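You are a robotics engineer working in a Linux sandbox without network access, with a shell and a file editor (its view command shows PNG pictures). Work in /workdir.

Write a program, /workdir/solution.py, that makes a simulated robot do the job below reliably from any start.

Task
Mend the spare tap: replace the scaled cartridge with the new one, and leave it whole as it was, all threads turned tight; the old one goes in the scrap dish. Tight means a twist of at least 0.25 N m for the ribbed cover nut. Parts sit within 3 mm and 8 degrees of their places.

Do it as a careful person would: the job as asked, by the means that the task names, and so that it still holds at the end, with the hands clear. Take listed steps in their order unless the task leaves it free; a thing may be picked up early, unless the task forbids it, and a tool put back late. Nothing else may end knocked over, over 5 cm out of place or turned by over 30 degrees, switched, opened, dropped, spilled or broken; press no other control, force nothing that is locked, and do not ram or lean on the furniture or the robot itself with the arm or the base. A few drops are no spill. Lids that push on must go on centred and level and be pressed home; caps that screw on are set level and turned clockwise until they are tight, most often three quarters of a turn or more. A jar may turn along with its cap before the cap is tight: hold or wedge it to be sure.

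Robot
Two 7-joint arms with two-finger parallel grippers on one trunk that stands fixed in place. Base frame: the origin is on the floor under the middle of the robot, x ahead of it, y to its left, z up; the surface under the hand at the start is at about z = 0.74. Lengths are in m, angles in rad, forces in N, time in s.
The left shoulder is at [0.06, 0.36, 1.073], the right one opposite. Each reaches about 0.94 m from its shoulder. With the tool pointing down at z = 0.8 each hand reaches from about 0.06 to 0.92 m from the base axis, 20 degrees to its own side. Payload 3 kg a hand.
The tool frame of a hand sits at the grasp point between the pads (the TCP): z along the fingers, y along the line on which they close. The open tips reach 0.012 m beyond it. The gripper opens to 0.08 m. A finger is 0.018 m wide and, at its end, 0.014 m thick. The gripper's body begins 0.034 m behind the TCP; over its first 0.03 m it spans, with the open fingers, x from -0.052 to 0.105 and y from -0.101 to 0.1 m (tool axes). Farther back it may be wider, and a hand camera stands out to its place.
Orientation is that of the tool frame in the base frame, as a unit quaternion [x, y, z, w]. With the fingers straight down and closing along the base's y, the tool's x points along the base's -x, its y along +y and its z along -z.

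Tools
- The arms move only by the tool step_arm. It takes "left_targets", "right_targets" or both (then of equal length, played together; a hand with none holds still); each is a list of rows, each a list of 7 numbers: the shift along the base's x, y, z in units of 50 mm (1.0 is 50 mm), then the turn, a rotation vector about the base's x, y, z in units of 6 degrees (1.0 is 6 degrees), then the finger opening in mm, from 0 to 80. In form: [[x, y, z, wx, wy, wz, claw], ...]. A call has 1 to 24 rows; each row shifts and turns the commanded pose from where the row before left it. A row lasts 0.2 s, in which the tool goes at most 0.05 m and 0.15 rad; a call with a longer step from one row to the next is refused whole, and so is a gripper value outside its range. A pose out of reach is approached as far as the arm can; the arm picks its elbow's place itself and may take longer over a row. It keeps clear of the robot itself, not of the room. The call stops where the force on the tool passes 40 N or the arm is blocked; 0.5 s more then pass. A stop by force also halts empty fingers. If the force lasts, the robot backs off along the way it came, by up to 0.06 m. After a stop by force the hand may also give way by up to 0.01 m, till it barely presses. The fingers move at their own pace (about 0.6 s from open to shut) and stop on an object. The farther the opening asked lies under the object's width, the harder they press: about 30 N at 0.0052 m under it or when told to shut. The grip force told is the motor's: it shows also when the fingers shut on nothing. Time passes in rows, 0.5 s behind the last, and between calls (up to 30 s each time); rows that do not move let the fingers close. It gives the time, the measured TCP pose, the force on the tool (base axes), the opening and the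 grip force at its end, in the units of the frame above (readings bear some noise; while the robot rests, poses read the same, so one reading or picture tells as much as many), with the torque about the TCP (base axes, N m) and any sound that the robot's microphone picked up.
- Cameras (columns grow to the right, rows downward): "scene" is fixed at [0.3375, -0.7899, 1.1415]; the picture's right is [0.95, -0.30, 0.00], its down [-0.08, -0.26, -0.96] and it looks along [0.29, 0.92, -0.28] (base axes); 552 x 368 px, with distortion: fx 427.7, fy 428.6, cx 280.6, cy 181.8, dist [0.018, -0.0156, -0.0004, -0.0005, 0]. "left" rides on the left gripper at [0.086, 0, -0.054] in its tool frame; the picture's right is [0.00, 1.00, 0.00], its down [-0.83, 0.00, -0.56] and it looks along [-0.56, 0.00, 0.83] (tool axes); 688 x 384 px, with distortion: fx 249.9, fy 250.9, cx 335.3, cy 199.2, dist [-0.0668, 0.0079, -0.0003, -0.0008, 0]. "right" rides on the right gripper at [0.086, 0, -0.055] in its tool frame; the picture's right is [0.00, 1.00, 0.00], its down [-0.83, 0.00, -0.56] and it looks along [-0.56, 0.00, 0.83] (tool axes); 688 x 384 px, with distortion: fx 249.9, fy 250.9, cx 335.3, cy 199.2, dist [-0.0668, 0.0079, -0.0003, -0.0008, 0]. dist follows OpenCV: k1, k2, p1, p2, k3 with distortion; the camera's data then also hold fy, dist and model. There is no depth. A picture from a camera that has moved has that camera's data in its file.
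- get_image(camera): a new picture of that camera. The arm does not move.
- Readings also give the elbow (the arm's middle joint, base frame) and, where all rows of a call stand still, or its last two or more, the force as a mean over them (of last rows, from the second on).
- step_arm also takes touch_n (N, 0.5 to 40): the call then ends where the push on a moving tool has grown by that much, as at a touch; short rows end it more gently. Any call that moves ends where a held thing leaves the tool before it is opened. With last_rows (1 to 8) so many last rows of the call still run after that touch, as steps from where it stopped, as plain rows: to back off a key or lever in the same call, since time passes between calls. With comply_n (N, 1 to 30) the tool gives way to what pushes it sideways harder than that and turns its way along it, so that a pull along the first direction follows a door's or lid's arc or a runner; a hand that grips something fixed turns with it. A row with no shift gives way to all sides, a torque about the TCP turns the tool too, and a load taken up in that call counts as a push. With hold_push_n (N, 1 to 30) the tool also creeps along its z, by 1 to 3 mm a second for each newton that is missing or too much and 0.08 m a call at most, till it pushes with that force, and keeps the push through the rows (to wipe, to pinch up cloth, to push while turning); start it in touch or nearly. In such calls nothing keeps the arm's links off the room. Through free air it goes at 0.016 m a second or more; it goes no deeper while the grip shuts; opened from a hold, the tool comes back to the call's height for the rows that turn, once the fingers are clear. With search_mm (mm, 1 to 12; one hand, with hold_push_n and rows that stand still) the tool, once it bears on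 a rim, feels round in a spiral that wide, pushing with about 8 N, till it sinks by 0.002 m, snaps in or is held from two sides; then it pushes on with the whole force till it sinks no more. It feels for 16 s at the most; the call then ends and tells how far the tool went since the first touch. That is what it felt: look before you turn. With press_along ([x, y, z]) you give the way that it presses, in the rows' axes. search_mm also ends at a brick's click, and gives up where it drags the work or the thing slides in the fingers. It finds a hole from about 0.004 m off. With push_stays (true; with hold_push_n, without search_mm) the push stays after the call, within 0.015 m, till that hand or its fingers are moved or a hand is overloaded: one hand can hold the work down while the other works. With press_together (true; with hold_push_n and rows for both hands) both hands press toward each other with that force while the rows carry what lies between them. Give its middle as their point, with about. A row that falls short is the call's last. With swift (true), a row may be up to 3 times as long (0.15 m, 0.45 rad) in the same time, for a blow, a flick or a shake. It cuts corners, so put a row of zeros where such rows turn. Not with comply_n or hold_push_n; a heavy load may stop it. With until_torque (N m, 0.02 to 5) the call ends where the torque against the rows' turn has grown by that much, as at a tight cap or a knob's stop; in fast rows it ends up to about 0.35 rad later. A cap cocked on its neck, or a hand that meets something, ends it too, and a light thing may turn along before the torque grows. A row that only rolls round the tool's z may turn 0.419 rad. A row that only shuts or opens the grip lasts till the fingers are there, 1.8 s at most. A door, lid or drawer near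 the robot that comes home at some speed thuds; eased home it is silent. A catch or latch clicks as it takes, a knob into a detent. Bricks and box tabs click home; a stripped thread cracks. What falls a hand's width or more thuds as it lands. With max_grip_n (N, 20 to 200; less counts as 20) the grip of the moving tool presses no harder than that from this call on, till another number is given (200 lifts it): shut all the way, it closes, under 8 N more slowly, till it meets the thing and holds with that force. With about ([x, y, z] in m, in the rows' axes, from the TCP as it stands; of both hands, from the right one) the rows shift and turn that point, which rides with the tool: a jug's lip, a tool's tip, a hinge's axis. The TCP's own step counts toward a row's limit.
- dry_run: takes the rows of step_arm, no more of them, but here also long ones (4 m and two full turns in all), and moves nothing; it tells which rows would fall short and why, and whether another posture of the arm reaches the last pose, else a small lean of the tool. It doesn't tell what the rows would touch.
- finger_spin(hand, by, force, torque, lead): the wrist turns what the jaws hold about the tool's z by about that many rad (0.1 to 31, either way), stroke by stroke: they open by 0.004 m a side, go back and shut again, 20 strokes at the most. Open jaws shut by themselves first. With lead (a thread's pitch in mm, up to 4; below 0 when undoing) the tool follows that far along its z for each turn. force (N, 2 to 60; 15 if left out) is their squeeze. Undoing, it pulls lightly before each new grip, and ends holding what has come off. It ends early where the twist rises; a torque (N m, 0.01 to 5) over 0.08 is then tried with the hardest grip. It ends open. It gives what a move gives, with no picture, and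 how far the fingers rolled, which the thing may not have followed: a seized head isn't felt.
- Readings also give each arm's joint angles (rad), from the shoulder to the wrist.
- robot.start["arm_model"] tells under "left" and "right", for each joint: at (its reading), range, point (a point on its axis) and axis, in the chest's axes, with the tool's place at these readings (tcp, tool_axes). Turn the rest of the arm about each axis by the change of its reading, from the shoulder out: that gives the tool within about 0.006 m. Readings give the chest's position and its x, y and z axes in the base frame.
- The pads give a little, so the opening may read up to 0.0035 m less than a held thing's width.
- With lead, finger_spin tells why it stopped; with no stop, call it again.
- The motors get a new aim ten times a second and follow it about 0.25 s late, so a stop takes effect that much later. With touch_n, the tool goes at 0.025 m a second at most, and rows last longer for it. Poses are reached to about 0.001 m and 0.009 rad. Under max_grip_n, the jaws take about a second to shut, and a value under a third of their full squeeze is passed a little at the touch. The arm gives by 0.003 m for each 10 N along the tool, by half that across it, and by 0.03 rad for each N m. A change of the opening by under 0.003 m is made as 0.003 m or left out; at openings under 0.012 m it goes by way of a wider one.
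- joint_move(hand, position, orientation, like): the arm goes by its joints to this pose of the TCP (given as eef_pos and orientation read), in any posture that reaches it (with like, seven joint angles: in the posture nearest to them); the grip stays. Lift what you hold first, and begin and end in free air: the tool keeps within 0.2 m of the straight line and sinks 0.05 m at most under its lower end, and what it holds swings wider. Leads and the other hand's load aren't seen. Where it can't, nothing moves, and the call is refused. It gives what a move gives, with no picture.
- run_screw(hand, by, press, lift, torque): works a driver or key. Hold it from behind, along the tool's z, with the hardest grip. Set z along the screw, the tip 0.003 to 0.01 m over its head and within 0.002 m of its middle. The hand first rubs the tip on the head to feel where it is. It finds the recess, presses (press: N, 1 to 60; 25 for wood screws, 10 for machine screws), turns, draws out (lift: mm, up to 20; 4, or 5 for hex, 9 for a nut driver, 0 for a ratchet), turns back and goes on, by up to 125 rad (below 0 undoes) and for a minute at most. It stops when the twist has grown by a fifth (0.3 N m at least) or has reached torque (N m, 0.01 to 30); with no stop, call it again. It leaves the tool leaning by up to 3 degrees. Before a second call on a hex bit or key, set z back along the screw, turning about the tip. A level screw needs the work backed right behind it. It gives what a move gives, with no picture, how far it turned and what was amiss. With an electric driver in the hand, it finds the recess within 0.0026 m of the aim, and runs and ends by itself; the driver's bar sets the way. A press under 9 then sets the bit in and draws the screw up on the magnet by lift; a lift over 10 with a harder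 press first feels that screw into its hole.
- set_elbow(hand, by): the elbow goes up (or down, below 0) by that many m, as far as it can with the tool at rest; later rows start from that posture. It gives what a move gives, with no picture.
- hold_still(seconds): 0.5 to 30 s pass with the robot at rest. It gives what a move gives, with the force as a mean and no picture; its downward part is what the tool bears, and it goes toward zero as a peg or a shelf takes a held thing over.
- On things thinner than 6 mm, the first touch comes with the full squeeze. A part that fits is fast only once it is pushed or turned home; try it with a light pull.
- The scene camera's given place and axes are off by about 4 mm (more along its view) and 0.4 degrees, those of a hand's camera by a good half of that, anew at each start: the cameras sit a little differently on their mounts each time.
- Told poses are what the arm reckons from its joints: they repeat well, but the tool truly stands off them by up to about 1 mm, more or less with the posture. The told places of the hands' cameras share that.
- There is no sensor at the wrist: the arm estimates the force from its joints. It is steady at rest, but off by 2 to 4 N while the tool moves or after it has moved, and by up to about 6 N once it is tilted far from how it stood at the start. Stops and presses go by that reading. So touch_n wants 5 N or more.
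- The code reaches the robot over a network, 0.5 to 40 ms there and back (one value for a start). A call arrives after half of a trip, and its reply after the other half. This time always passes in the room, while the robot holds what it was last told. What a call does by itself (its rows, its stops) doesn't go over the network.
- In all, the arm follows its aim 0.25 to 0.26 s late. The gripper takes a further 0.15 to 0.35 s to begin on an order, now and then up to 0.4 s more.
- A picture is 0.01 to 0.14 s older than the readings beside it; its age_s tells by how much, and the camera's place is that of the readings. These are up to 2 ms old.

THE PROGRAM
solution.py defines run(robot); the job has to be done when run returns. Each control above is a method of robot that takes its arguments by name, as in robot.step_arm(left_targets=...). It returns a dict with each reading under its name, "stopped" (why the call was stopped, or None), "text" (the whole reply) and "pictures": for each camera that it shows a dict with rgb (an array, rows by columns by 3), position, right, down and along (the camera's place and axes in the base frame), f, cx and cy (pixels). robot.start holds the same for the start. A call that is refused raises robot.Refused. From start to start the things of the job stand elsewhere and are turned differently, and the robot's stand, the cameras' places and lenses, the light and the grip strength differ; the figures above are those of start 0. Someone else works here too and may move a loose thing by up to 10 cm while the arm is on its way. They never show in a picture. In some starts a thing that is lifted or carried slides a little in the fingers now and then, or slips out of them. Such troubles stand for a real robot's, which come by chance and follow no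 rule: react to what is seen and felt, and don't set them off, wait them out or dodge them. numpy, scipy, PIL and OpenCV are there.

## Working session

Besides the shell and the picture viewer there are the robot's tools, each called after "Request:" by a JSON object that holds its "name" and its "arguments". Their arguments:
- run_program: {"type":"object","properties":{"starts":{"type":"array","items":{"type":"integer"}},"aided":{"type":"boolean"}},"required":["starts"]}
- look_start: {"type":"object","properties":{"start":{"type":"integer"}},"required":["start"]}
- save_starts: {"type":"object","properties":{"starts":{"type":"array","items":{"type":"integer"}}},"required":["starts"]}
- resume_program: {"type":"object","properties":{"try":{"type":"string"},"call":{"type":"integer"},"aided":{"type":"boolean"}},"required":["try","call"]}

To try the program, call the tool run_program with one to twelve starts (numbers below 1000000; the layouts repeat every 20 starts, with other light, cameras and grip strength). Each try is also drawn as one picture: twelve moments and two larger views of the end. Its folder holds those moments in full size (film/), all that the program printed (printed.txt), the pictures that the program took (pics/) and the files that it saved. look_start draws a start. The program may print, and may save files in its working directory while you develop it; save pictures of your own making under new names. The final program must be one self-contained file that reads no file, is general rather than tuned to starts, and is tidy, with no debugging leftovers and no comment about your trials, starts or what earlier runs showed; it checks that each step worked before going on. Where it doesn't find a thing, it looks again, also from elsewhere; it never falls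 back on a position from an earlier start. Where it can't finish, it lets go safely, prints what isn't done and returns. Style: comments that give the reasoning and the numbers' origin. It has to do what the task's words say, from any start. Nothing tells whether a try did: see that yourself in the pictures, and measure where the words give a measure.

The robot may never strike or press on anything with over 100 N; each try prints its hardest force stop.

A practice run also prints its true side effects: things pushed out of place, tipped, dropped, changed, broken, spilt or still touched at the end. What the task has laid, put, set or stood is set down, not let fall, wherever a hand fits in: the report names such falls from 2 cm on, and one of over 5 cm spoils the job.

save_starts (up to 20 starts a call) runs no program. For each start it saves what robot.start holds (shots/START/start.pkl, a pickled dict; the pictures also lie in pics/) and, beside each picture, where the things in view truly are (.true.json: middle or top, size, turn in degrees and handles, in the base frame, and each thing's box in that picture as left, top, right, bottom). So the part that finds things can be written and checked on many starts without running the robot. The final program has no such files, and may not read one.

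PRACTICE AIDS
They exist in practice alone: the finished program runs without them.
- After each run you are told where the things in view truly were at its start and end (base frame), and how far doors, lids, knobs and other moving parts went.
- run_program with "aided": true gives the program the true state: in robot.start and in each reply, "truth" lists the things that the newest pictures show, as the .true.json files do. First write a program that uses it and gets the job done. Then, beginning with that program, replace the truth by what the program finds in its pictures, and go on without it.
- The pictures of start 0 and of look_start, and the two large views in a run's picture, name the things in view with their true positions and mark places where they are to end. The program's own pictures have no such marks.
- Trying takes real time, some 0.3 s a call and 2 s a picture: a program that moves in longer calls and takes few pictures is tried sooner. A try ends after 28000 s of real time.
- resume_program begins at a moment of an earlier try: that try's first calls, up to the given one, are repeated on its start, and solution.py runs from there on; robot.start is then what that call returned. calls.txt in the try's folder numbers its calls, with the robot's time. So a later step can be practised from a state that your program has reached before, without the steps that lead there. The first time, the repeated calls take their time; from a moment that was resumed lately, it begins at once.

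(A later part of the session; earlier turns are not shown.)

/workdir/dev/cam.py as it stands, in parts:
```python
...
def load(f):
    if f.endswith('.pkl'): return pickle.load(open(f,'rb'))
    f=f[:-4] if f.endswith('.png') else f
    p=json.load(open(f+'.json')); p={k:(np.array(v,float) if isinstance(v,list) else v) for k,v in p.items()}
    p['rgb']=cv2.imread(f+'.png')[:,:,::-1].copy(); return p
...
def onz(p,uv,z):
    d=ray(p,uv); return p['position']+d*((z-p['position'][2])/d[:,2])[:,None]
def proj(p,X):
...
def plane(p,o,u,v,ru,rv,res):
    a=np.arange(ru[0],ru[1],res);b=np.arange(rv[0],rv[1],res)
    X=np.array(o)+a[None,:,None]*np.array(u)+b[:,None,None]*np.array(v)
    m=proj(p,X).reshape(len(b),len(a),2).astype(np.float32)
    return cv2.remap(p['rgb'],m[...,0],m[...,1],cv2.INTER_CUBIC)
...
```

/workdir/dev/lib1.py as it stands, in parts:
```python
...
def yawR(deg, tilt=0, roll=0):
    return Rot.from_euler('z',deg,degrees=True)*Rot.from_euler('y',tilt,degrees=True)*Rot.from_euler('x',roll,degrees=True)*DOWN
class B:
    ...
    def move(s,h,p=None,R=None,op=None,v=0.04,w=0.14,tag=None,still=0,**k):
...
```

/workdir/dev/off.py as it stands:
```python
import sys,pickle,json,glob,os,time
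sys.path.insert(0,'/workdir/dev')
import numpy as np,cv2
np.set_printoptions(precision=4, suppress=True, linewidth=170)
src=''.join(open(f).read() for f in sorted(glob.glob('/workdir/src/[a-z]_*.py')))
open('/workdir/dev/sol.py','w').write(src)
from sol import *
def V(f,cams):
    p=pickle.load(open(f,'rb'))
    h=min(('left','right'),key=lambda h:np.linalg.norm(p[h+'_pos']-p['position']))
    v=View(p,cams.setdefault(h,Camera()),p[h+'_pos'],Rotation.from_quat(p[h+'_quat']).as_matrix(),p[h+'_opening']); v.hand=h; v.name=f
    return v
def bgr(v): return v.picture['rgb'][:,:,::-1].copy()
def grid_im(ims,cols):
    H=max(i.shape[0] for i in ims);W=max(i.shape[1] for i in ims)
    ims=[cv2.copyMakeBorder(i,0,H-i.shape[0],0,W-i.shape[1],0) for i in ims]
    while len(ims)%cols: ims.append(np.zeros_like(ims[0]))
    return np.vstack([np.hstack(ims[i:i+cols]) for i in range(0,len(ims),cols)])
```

```bash
cd /workdir; python - <<'E'
import json,glob,collections,numpy as np
for s in range(20):
    T={}
    for f in glob.glob(f'shots/{s}/pics/*.true.json')+glob.glob(f'shots/{s}/*.true.json'):
        t=json.load(open(f)); t=t.get('things',t) if isinstance(t,dict) else t
        for x in t:
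            if 'centre' in x or x['name'] not in T: T[x['name']]=x
    if s==0:
        for k,v in T.items(): print({a:b for a,b in v.items() if a not in('box',)})
    n=T.get('ribbed cover nut',{}); o=np.array(n.get('centre',[0,0,0]))
    def f(k):
        x=[v for kk,v in T.items() if kk.startswith(k)]
        if not x: return '-'
        x=x[0]; c=x.get('centre') or x.get('top')
        return f"{np.round((np.array(c)-o)[:2]*1000).astype(int)} {x.get('yaw')}"
    print(s,o,n.get('size'),'cart',f('new'),'dish',f('scrap'),'leaf',f('leaf'))
E
```

```text
{'name': 'new cartridge', 'centre': [0.637, 0.151, 0.774], 'size': [0.035, 0.038, 0.069], 'yaw': -74.0, 'tilt': 0, 'foot_top_z': [0.74, 0.809]}
{'name': 'ribbed cover nut', 'centre': [0.618, -0.076, 0.852], 'size': [0.051, 0.051, 0.029], 'yaw': -90.0, 'tilt': 0, 'foot_top_z': [0.837, 0.866]}
{'name': 'tap handle', 'centre': [0.579, -0.076, 0.892], 'size': [0.044, 0.123, 0.046], 'yaw': -90.0, 'tilt': 0, 'foot_top_z': [0.869, 0.915]}
{'name': 'scrap dish', 'centre': [0.588, -0.225, 0.751], 'size': [0.11, 0.085, 0.022], 'yaw': -106.0, 'tilt': 0, 'foot_top_z': [0.74, 0.762]}
{'name': 'filter housing', 'centre': [0.723, 0.309, 0.8], 'size': [0.055, 0.055, 0.12], 'yaw': 90.0, 'tilt': 0, 'foot_top_z': [0.74, 0.86]}
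{'name': 'swan-neck spout', 'centre': [0.45, 0.286, 0.833], 'size': [0.019, 0.07, 0.171], 'yaw': -90.0, 'tilt': 2, 'foot_top_z': [0.746, 0.919]}
{'name': 'inlet elbow', 'centre': [0.486, 0.336, 0.769], 'size': [0.018, 0.034, 0.042], 'yaw': -90.0, 'tilt': 1, 'foot_top_z': [0.748, 0.79]}
{'name': 'vent stopper', 'centre': [0.478, 0.384, 0.764], 'size': [0.016, 0.016, 0.032], 'yaw': -90.0, 'tilt': 0, 'foot_top_z': [0.748, 0.78]}
{'name': 'fitting stand', 'centre': [0.478, 0.334, 0.752], 'size': [0.15, 0.07, 0.024], 'yaw': -90.0, 'tilt': 0, 'foot_top_z': [0.74, 0.764]}
{'name': 'flow knob', 'centre': [0.478, 0.479, 0.75], 'size': [0.027, 0.027, 0.02], 'yaw': 90.0, 'tilt': 0, 'foot_top_z': [0.74, 0.759]}
0 [ 0.618 -0.076  0.852] [0.051, 0.051, 0.029] cart [ 19 227] -74.0 dish [ -30 -149] -106.0 leaf -
1 [0.468 0.074 0.852] [0.051, 0.051, 0.029] cart [98 99] -93.0 dish [-144   99] 143.0 leaf [257 117] -85.0
2 [0.468 0.074 0.852] [0.051, 0.051, 0.029] cart [-182   11] -57.0 dish [ -94 -128] 109.0 leaf -
3 [ 0.468 -0.076  0.852] [0.051, 0.051, 0.029] cart [-85 197] 32.0 dish [-125 -150] -79.0 leaf -
4 [ 0.468 -0.026  0.852] [0.051, 0.051, 0.029] cart [142 -62] 40.0 dish [-129  -97] -102.0 leaf [317  -1] -87.0
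5 [ 0.518 -0.026  0.852] [0.051, 0.051, 0.029] cart [ 51 151] 126.0 dish [ -78 -144] -85.0 leaf [312   3] -87.0
6 [0.468 0.074 0.852] [0.051, 0.051, 0.029] cart [110 -49] 161.0 dish [ -83 -146] 94.0 leaf [297  21] -84.0
7 [ 0.468 -0.126  0.852] [0.051, 0.051, 0.029] cart [-87 205] -109.0 dish [ -51 -143] -117.0 leaf [318   0] -84.0
8 [0.468 0.024 0.852] [0.051, 0.051, 0.029] cart [-162  111] -70.0 dish [-147  -42] 74.0 leaf [267  71] -76.0
9 [0.468 0.074 0.852] [0.051, 0.051, 0.029] cart [-140  -32] 45.0 dish [ -94 -151] 106.0 leaf [255  71] -74.0
10 [0.518 0.024 0.852] [0.051, 0.051, 0.029] cart [-137   38] -88.0 dish [ -51 -144] -107.0 leaf [205  18] -89.0
11 [0.618 0.124 0.852] [0.051, 0.051, 0.029] cart [ 43 -80] -160.0 dish [ -99 -103] -125.0 leaf [215  97] -86.0
12 [ 0.518 -0.076  0.852] [0.051, 0.051, 0.029] cart [ 58 193] 125.0 dish [-100  129] 89.0 leaf [287  49] -81.0
13 [0.468 0.024 0.852] [0.051, 0.051, 0.029] cart [ 67 182] 178.0 dish [ -77 -146] -124.0 leaf [279  92] -81.0
14 [ 0.518 -0.126  0.852] [0.051, 0.051, 0.029] cart [-184    0] 129.0 dish [-120 -111] -79.0 leaf [280  80] -81.0
15 [ 0.518 -0.076  0.852] [0.051, 0.051, 0.029] cart [ 18 161] 143.0 dish [-121   22] -167.0 leaf [165  13] -92.0
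16 [0.468 0.024 0.852] [0.051, 0.051, 0.029] cart [-103  170] 21.0 dish [-117  -95] -76.0 leaf [245  42] -91.0
17 [ 0.468 -0.126  0.852] [0.051, 0.051, 0.029] cart [-93  64] -156.0 dish [-114  -95] 102.0 leaf [209  98] -100.0
18 [0.568 0.024 0.852] [0.051, 0.051, 0.029] cart [-45 183] 128.0 dish [-157 -135] 103.0 leaf -
19 [0.468 0.024 0.852] [0.051, 0.051, 0.029] cart [124 -44] -127.0 dish [-133  -98] 125.0 leaf [294  -3] -94.0
```

```bash
cd /workdir; cat > dev/t4.py <<'E'
from cam import *
from scipy.spatial.transform import Rotation as R
ims=[]
for n,ax in (('hand0',0),('hand1',1),('hand2',0)):
    p=load(f'runs/011_start34/{n}.pkl'); M=R.from_quat(p['right_quat']).as_matrix(); o=p['right_pos']
    res=0.0005
    im=plane(p,o,M[:,ax],M[:,2],(-0.14,0.14),(-0.28,0.03),res)[:,:,::-1].copy()
    for k in np.arange(-0.14,0.14,0.02):
        x=int(round((k+0.14)/res)); cv2.line(im,(x,0),(x,999),(0,200,0),1); cv2.putText(im,'%.0f'%(k*1000),(x+1,12),0,0.35,(0,0,255),1)
    for k in np.arange(-0.28,0.03,0.02):
        y=int(round((k+0.28)/res)); cv2.line(im,(0,y),(999,y),(0,200,0),1); cv2.putText(im,'%.0f'%(k*1000),(1,y-2),0,0.35,(0,0,255),1)
    ims.append(im); print((p['position']-o)@M)
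cv2.imwrite('v/a.png',np.hstack(ims))
E
python dev/t4.py
```

```text
[-0.0013  0.3228 -0.0305]
[-0.3228 -0.0015 -0.0308]
[ 0.0016 -0.3225 -0.0311]
```

View /workdir/v/a.png

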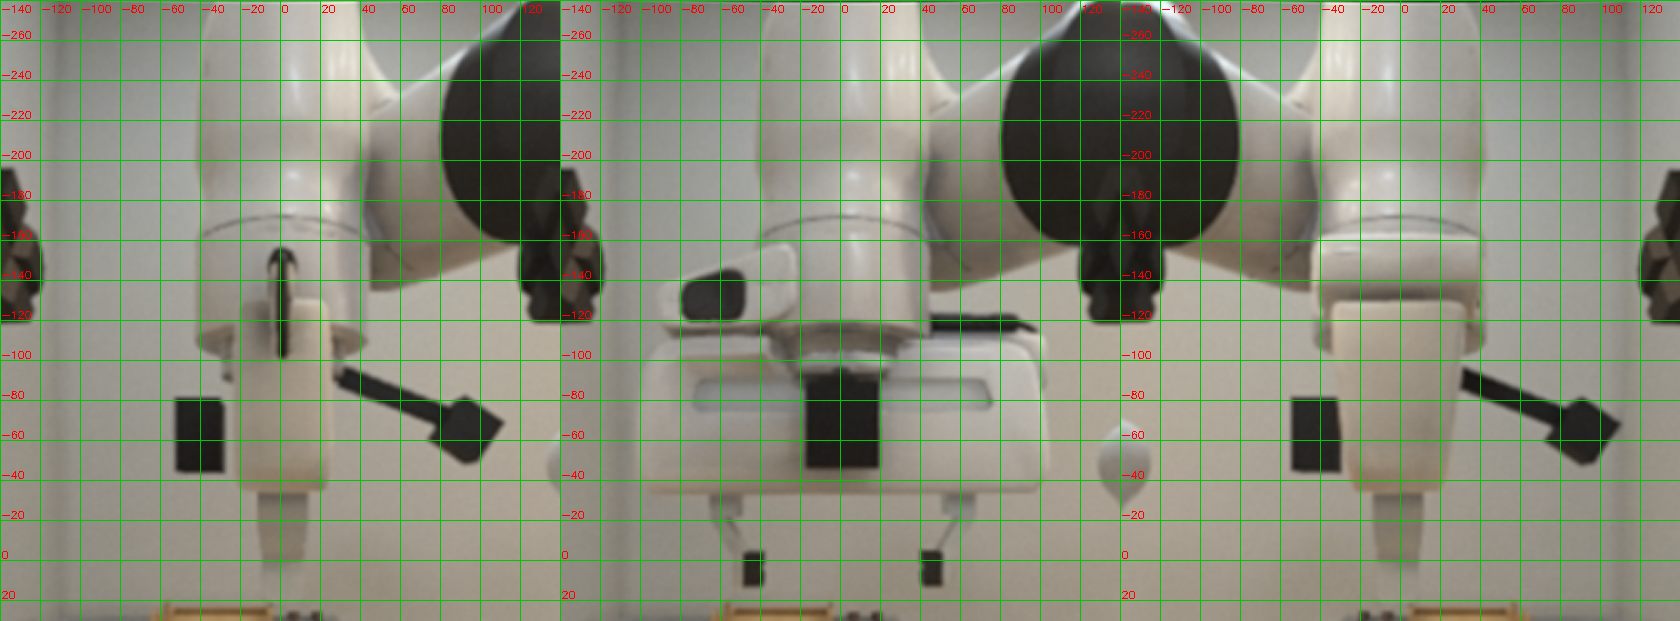

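```bash
cd /workdir; cat > dev/t5.py <<'E'
from off import *
cm=lambda v,lo,hi: cv2.applyColorMap(np.uint8(np.clip((v-lo)/(hi-lo),0,1)*255),cv2.COLORMAP_TURBO)
cols=[]
for f,(x,y) in (('011_start34/o0',(335,270)),('008_start14/in0',(330,210)),('011_start34/k2',(455,255)),('011_start34/g3',(335,250)),('011_start34/k0',(335,280)),('008_start14/in0',(450,230)),('011_start34/in0',(445,210))):
    v=V(f'runs/{f}.pkl',{}); r=85 if 'k0' in f or 'o0' in f or 'g3' in f else 55
    c=lambda im: cv2.resize(im[y-r:y+r,x-r:x+r],(260,260),interpolation=cv2.INTER_CUBIC)
    cols.append(np.vstack([c(bgr(v)),c(cm(v.a,-0.5,0.5)),c(cm(v.b,-0.6,0.6)),c(cm(v.light,-1.5,1.5))]))
bar=cm(np.linspace(0,1,1820)[None].repeat(14,0),0,1)
for k in range(11): bar[:,min(1819,k*182)]=255
cv2.imwrite('v/a.png',np.vstack([np.hstack(cols),bar]))
E
python dev/t5.py
```

```text
(no output)
```

View /workdir/v/a.png

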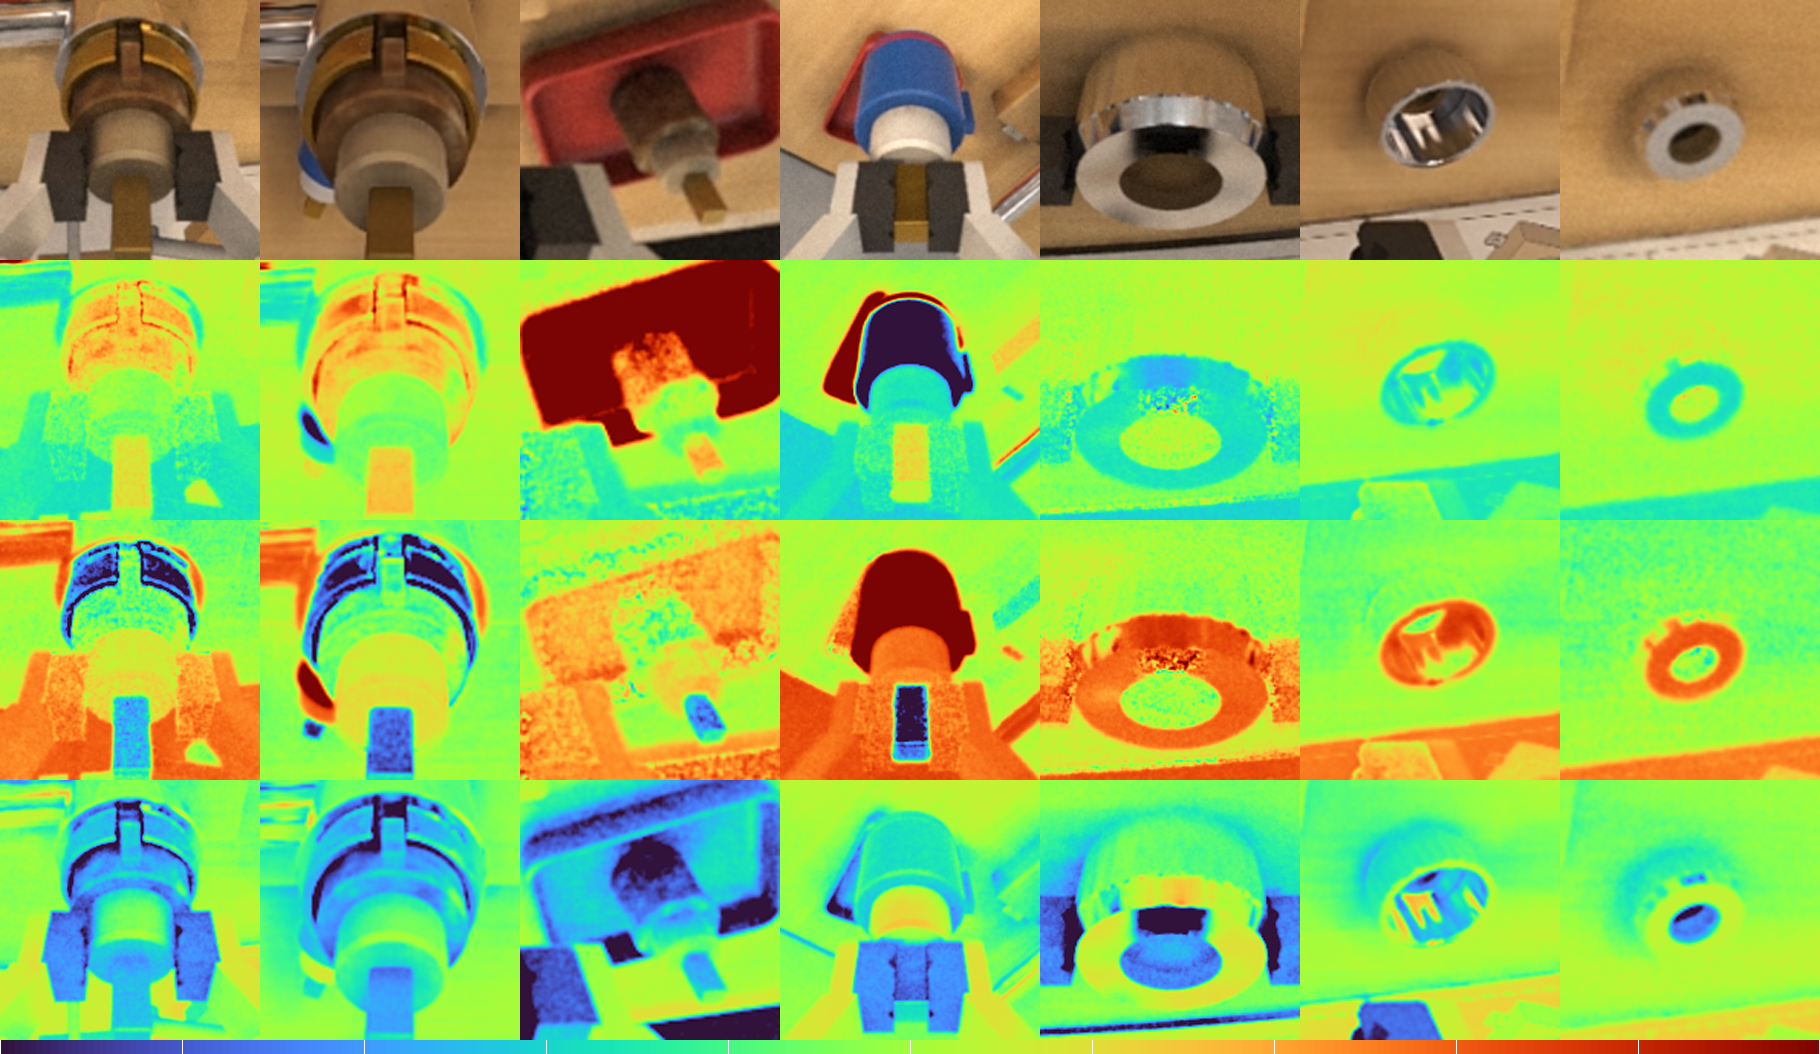

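```bash
cd /workdir; cat > dev/t6.py <<'E'
from cam import *
ims=[]
def g(p,o,u,v,ru,rv,res=0.0005,st=0.02):
    im=plane(p,o,u,v,ru,rv,res)[:,:,::-1].copy()
    for k in np.arange(ru[0],ru[1],st):
        x=int(round((k-ru[0])/res)); cv2.line(im,(x,0),(x,999),(0,200,0),1); cv2.putText(im,'%.0f'%(k*1000),(x+1,12),0,0.35,(255,0,0),1)
    for k in np.arange(rv[0],rv[1],st):
        y=int(round((k-rv[0])/res)); cv2.line(im,(0,y),(999,y),(0,200,0),1); cv2.putText(im,'%.0f'%(k*1000),(1,y-2),0,0.35,(255,0,0),1)
    return im
p=load('runs/011_start34/in0.pkl'); ims.append(g(p,[0.518,-0.126,0.77],[0,1,0],[1,0,0],(-0.18,0.10),(-0.1,0.1)))
p=load('runs/011_start34/h1.pkl'); ims.append(g(p,[0.518,-0.126,0.74],[0,1,0],[1,0,0],(-0.18,0.10),(-0.1,0.1)))
p=load('runs/011_start34/hand0.pkl'); ims.append(g(p,[0.518,-0.126,0.74],[1,0,0],[0,0,-1],(-0.18,0.10),(-0.2,0.0)))
p=load('runs/010_start20/s1.pkl'); ims.append(g(p,[0.618,-0.076,0.74],[0,1,0],[0,0,-1],(-0.18,0.10),(-0.2,0.0)))
p=load('runs/011_start34/h1.pkl'); ims.append(g(p,[0.518,-0.126,0.74],[0,1,0],[0,0,-1],(-0.18,0.10),(-0.2,0.0)))
p=load('runs/011_start34/o0.pkl'); ims.append(g(p,[0.518,-0.126,0.74],[0,1,0],[0,0,-1],(-0.18,0.10),(-0.2,0.0)))
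cv2.imwrite('v/a.png',np.vstack([np.hstack(ims[:3]),np.hstack(ims[3:])]))
E
python dev/t6.py
```

```text
(no output)
```

View /workdir/v/a.png

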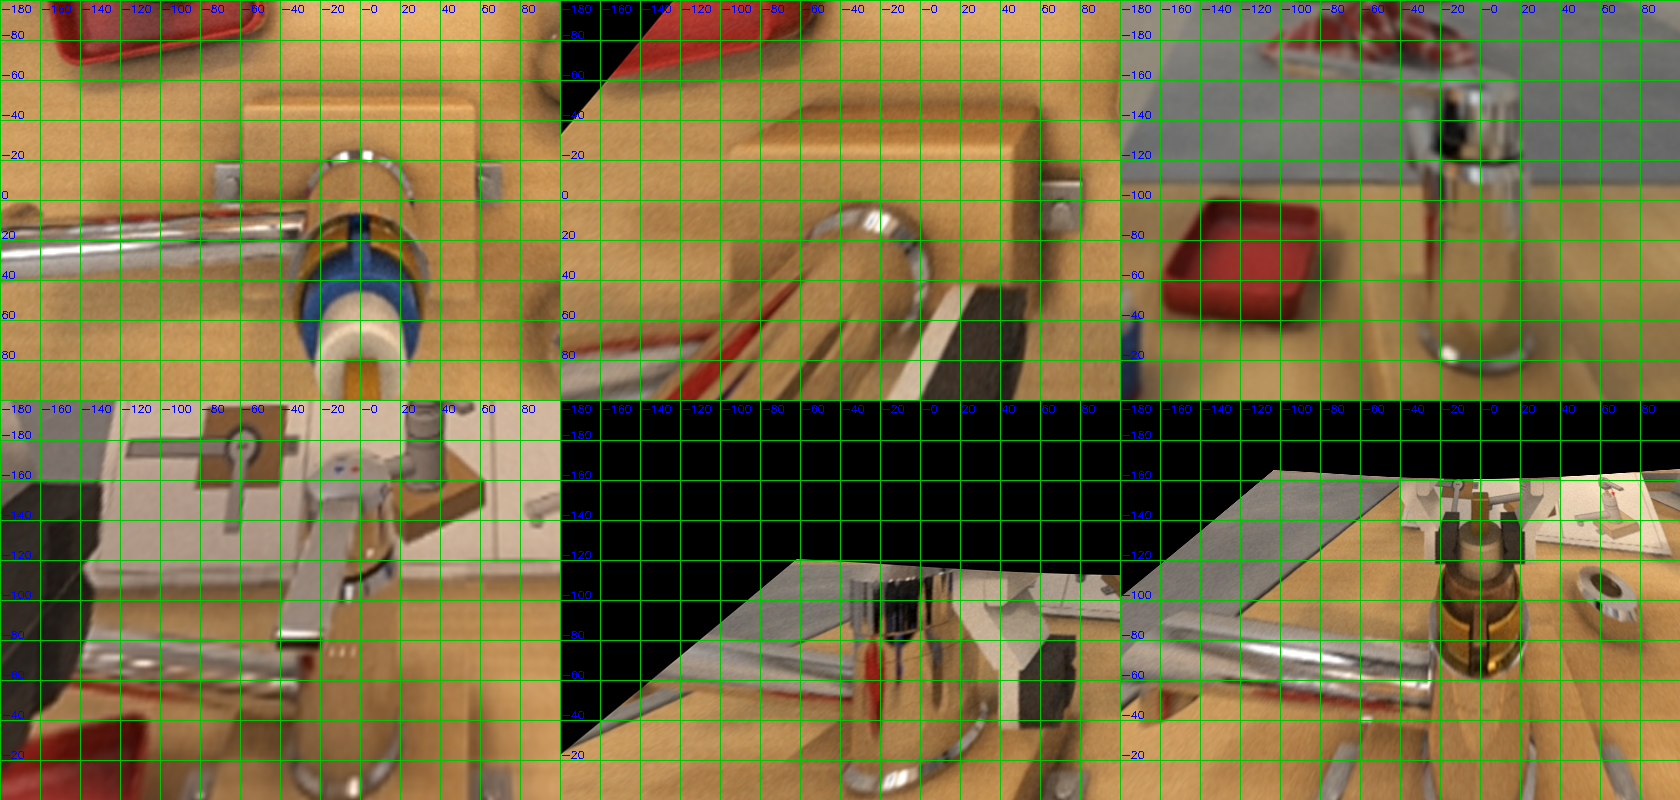

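```bash
cd /workdir; python - <<'E'
import pickle
s=pickle.load(open('shots/0/start.pkl','rb'))
print([k for k in s])
for h in ('left','right'):
    m=s['arm_model'][h]; print(h, m if len(str(m))<1500 else str(m)[:1500])
E
grep -h -o "joints allow[^|]*" runs/*/printed.txt | sort | uniq -c | sort -rn | head -5; grep -l dry_run dev/*.py
cat > dev/e9.py <<'E'
def run(robot):
    b=B(robot)
    def dry(h,rows):
        try:
            r=robot.dry_run(**{h+'_targets':rows})
            print({k:v for k,v in r.items() if k not in('pictures','text') and not k.startswith(('left','right','chest'))}, r['text'][:600])
        except robot.Refused as e: print('refused',e)
    dry('right',[[0,0,-2,0,0,10,80]])
    dry('right',[[0,0,-2,0,0,10,80],[8,8,0,0,0,0,80],[-8,-8,0,0,0,0,80]])
    dry('right',[[0,0,-2,0,0,-15,80],[0,0,0,0,0,-15,80]])
    b.move('left',[0.36,0.45,1.12])
    for h,s in (('right',-1),('left',1)):
        for p in ([0.47,0.12*s,1.05],[0.62,-0.12*s,1.05],[0.3,0.1*s,1.05]):
            r=b.move(h,p,yawR(0)); print(h,p,r[h+'_joint angles'],r[h+'_elbow'],[x for x in r['text'].split('\n') if 'allow' in x and h in x])
        b.move(h,[0.36,0.45*s,1.12])
    print(r['text'])
E
cat dev/lib1.py dev/e9.py > solution.py
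```

```text
['stopped', 'text', 'time_s', 'left_eef_pos', 'left_orientation', 'left_ft_force', 'left_torque', 'left_opening', 'left_grip_force', 'left_joint angles', 'left_elbow', 'right_eef_pos', 'right_orientation', 'right_ft_force', 'right_torque', 'right_opening', 'right_grip_force', 'right_joint angles', 'right_elbow', 'chest position', 'chest axes', 'pictures', 'arm_model']
left {'at': [0.13299, 0.02391, 0.085, 1.95582, -0.00209, 1.16221, 0.21817], 'range': [[-2.86234, 2.86234], [-1.72788, 1.72788], [-2.86234, 2.86234], [0.10472, 3.03687], [-2.86234, 2.86234], [-0.57596, 3.12414], [-3.64774, 2.07694]], 'point': [[0.06, 0.36, 0.0], [0.06, 0.36, 0.0], [0.0675, 0.359, 0.3159], [0.148, 0.3412, 0.3139], [0.524, 0.2577, 0.237], [0.524, 0.2577, 0.237], [0.6099, 0.2386, 0.13]], 'axis': [[0.0, 0.0, -1.0], [0.1327, 0.9912, 0.0], [-0.0237, 0.0032, -0.9997], [0.2162, 0.9763, -0.002], [-0.8957, 0.1992, 0.3976], [0.2171, 0.9762, -0.0001], [0.0002, 0.0, 1.0]], 'slides': [False, False, False, False, False, False, False], 'tcp': [0.6099, 0.2386, 0.03], 'tool_axes': [[-1.0, 0.0007, 0.0002], [0.0007, 1.0, 0.0], [-0.0002, 0.0, -1.0]]}
right {'at': [0.09355, -0.17383, 0.06004, 2.01586, 0.01065, 1.2994, 0.1494], 'range': [[-2.86234, 2.86234], [-1.72788, 1.72788], [-2.86234, 2.86234], [0.10472, 3.03687], [-2.86234, 2.86234], [-0.57596, 3.12414], [-3.64774, 2.07694]], 'point': [[0.06, -0.36, 0.0], [0.06, -0.36, 0.0], [0.0056, -0.3651, 0.3112], [0.0859, -0.3526, 0.3255], [0.4734, -0.2932, 0.302], [0.4734, -0.2932, 0.302], [0.5604, -0.2801, 0.1949]], 'axis': [[0.0, 0.0, 1.0], [-0.0934, 0.9956, 0.0], [-0.1722, -0.0161, 0.9849], [-0.1521, 0.9883, -0.0104], [0.9526, 0.1438, -0.2682], [-0.1493, 0.9888, -0.0001], [-0.0001, -0.0001, -1.0]], 'slides': [False, False, False, False, False, False, False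], 'tcp': [0.5604, -0.2801, 0.0949], 'tool_axes': [[-1.0, -0.0005, 0.0001], [-0.0005, 1.0, -0.0001], [-0.0001, -0.0001, -1.0]]}
      5 joints allow a turn about the tool's z of: [1.571, -4.014]
      2 joints allow a turn about the tool's z of: [3.316, -4.014]
      2 joints allow a turn about the tool's z of: [2.094, -5.236]
      2 joints allow a turn about the tool's z of: [2.094, -4.363]
      1 joints allow a turn about the tool's z of: [4.363, -3.316]
```

Request:
{"name": "run_program", "arguments": {"starts": [14], "aided": true}}

```text
start 14: the program ran to its end; ended at 24 s after 12 calls; force stops 0; side effects: none; picture: runs/012_start14/film.png
truly, at the start (base frame, m): new cartridge middle [0.334, -0.126, 0.774], turned 129.0 degrees; ribbed cover nut middle [0.518, -0.126, 0.852], turned -90.0 degrees; tap handle middle [0.479, -0.126, 0.892], turned -90.0 degrees; scrap dish top [0.398, -0.237, 0.744], turned 101.0 degrees; filter housing middle [0.553, 0.169, 0.8], turned 90.0 degrees; leaflet middle [0.798, -0.046, 0.873], turned -81.0 degrees; scrap dish middle [0.398, -0.237, 0.751], turned -79.0 degrees; filter housing middle [0.623, 0.259, 0.8], turned 90.0 degrees; filter housing middle [0.503, 0.259, 0.8], turned 90.0 degrees; swan-neck spout middle [0.35, 0.236, 0.833], turned -90.0 degrees
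truly, at the end (base frame, m): new cartridge middle [0.334, -0.126, 0.774], turned 129.0 degrees; ribbed cover nut middle [0.518, -0.126, 0.852], turned -90.0 degrees; tap handle middle [0.479, -0.126, 0.892], turned -90.0 degrees; scrap dish top [0.398, -0.237, 0.744], turned 101.0 degrees; inlet elbow middle [0.386, 0.286, 0.769], turned -90.0 degrees; filter housing middle [0.503, 0.259, 0.8], turned 90.0 degrees; fitting stand middle [0.378, 0.284, 0.752], turned -90.0 degrees; scrap dish middle [0.398, -0.237, 0.751], turned -79.0 degrees; filter housing middle [0.623, 0.259, 0.8], turned 90.0 degrees
0.398, -0.237, 0.751], 'size': [0.11, 0.085, 0.022], 'yaw': -79.0, 'tilt': 0, 'foot_top_z': [0.74, 0.762]}, {'name': 'filter housing', 'centre': [0.623, 0.259, 0.8], 'size': [0.055, 0.055, 0.12], 'yaw': 90.0, 'tilt': 0, 'foot_top_z': [0.74, 0.86]}, {'name': 'filter housing', 'centre': [0.503, 0.259, 0.8], 'size': [0.055, 0.055, 0.12], 'yaw': 90.0, 'tilt': 0, 'foot_top_z': [0.74, 0.86]}, {'name': 'swan-neck spout', 'centre': [0.35, 0.236, 0.833], 'size': [0.019, 0.07, 0.171], 'yaw': -90.0, 'tilt': 2, 'foot_top_z': [0.746, 0.919]}]} right hand would fall short: row 2 (row 2: joint 2, 7 at its end (1 is at the shoulder); short by 0.002 m and 0.157 rad; another posture of the arm reaches the last pose)
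right [0.47, -0.12, 1.05] [0.187, -0.204, 0.33, 2.344, 0.079, 0.995, 0.466] [0.0671, -0.3311, 1.398] ["right joints allow a turn about the tool's z of: [1.571, -4.189]"]
right [0.62, 0.12, 1.05] [0.463, 0.681, 0.375, 1.171, -0.239, 1.335, 0.817] [0.278, -0.2172, 1.27] ["right joints allow a turn about the tool's z of: [1.396, -4.712]"]
right [0.3, -0.1, 1.05] [0.426, -0.63, 0.384, 2.683, 0.253, 1.068, 0.614] [-0.0661, -0.3829, 1.3738] ["right joints allow a turn about the tool's z of: [2.269, -5.411]"]
left [0.47, 0.12, 1.05] [0.374, -0.192, 0.157, 2.34, 0.033, 0.995, 0.51] [0.0743, 0.3411, 1.399] ["left joints allow a turn about the tool's z of: [4.189, -1.571]"]
left [0.62, -0.12, 1.05] [0.564, 0.667, 0.223, 1.164, -0.141, 1.328, 0.775] [0.269, 0.206, 1.271] ["left joints allow a turn about the tool's z of: [4.712, -1.396]"]
left [0.3, 0.1, 1.05] [0.59, -0.597, 0.229, 2.686, 0.147, 1.045, 0.705] [-0.0431, 0.406, 1.38] ["left joints allow a turn about the tool's z of: [5.411, -2.269]"]
time_s: 21.3
left_eef_pos: [0.3004, 0.0986, 1.05]
left_orientation: [0.0, 1.0, 0.0, 0.0]
left_ft_force: [-0.8, -0.9, 0.7]
left_torque: [0.15, -0.1, 0.15]
left_opening: 0.0799
left_grip_force: 0.0
left_joint angles: [0.59, -0.597, 0.229, 2.686, 0.147, 1.045, 0.705]
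left_elbow: [-0.0431, 0.406, 1.38]
right_eef_pos: [0.36, -0.4498, 1.1203]
right_orientation: [-0.001, 1.0, 0.0, -0.001]
right_ft_force: [0.2, -0.1, 1.7]
right_torque: [0.0, -0.06, -0.11]
right_opening: 0.0799
right_grip_force: 0.1
right_joint angles: [0.042, -0.822, -0.269, 2.635, -0.202, 1.316, -0.094]
right_elbow: [-0.1158, -0.3889, 1.346]
left joints allow a turn about the tool's z of: [5.411, -2.269]
chest position: [-0.0, 0.0001, 1.0729]
chest axes: [[1.0, 0.0, 0.0001], [0.0, 1.0, -0.0001], [-0.0001, 0.0001, 1.0]]
```

```bash
cd /workdir; python - <<'E'
import re
for l in open('runs/012_start14/printed.txt').read().split('\n')[:4]:
    print(re.sub(r"'truth': \[.*\]\}",'}',l)[:500])
E
```

```text
{'stopped': None, 'every row is in reach': '', } every row is in reach
{'stopped': None, } right hand would fall short: row 2, 3 (row 2: the arm would meet the other arm; short by 0.211 m and 0.0 rad; another posture of the arm reaches the last pose)
{'stopped': None, } right hand would fall short: row 2 (row 2: joint 2, 7 at its end (1 is at the shoulder); short by 0.002 m and 0.157 rad; another posture of the arm reaches the last pose)
right [0.47, -0.12, 1.05] [0.187, -0.204, 0.33, 2.344, 0.079, 0.995, 0.466] [0.0671, -0.3311, 1.398] ["right joints allow a turn about the tool's z of: [1.571, -4.189]"]
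```

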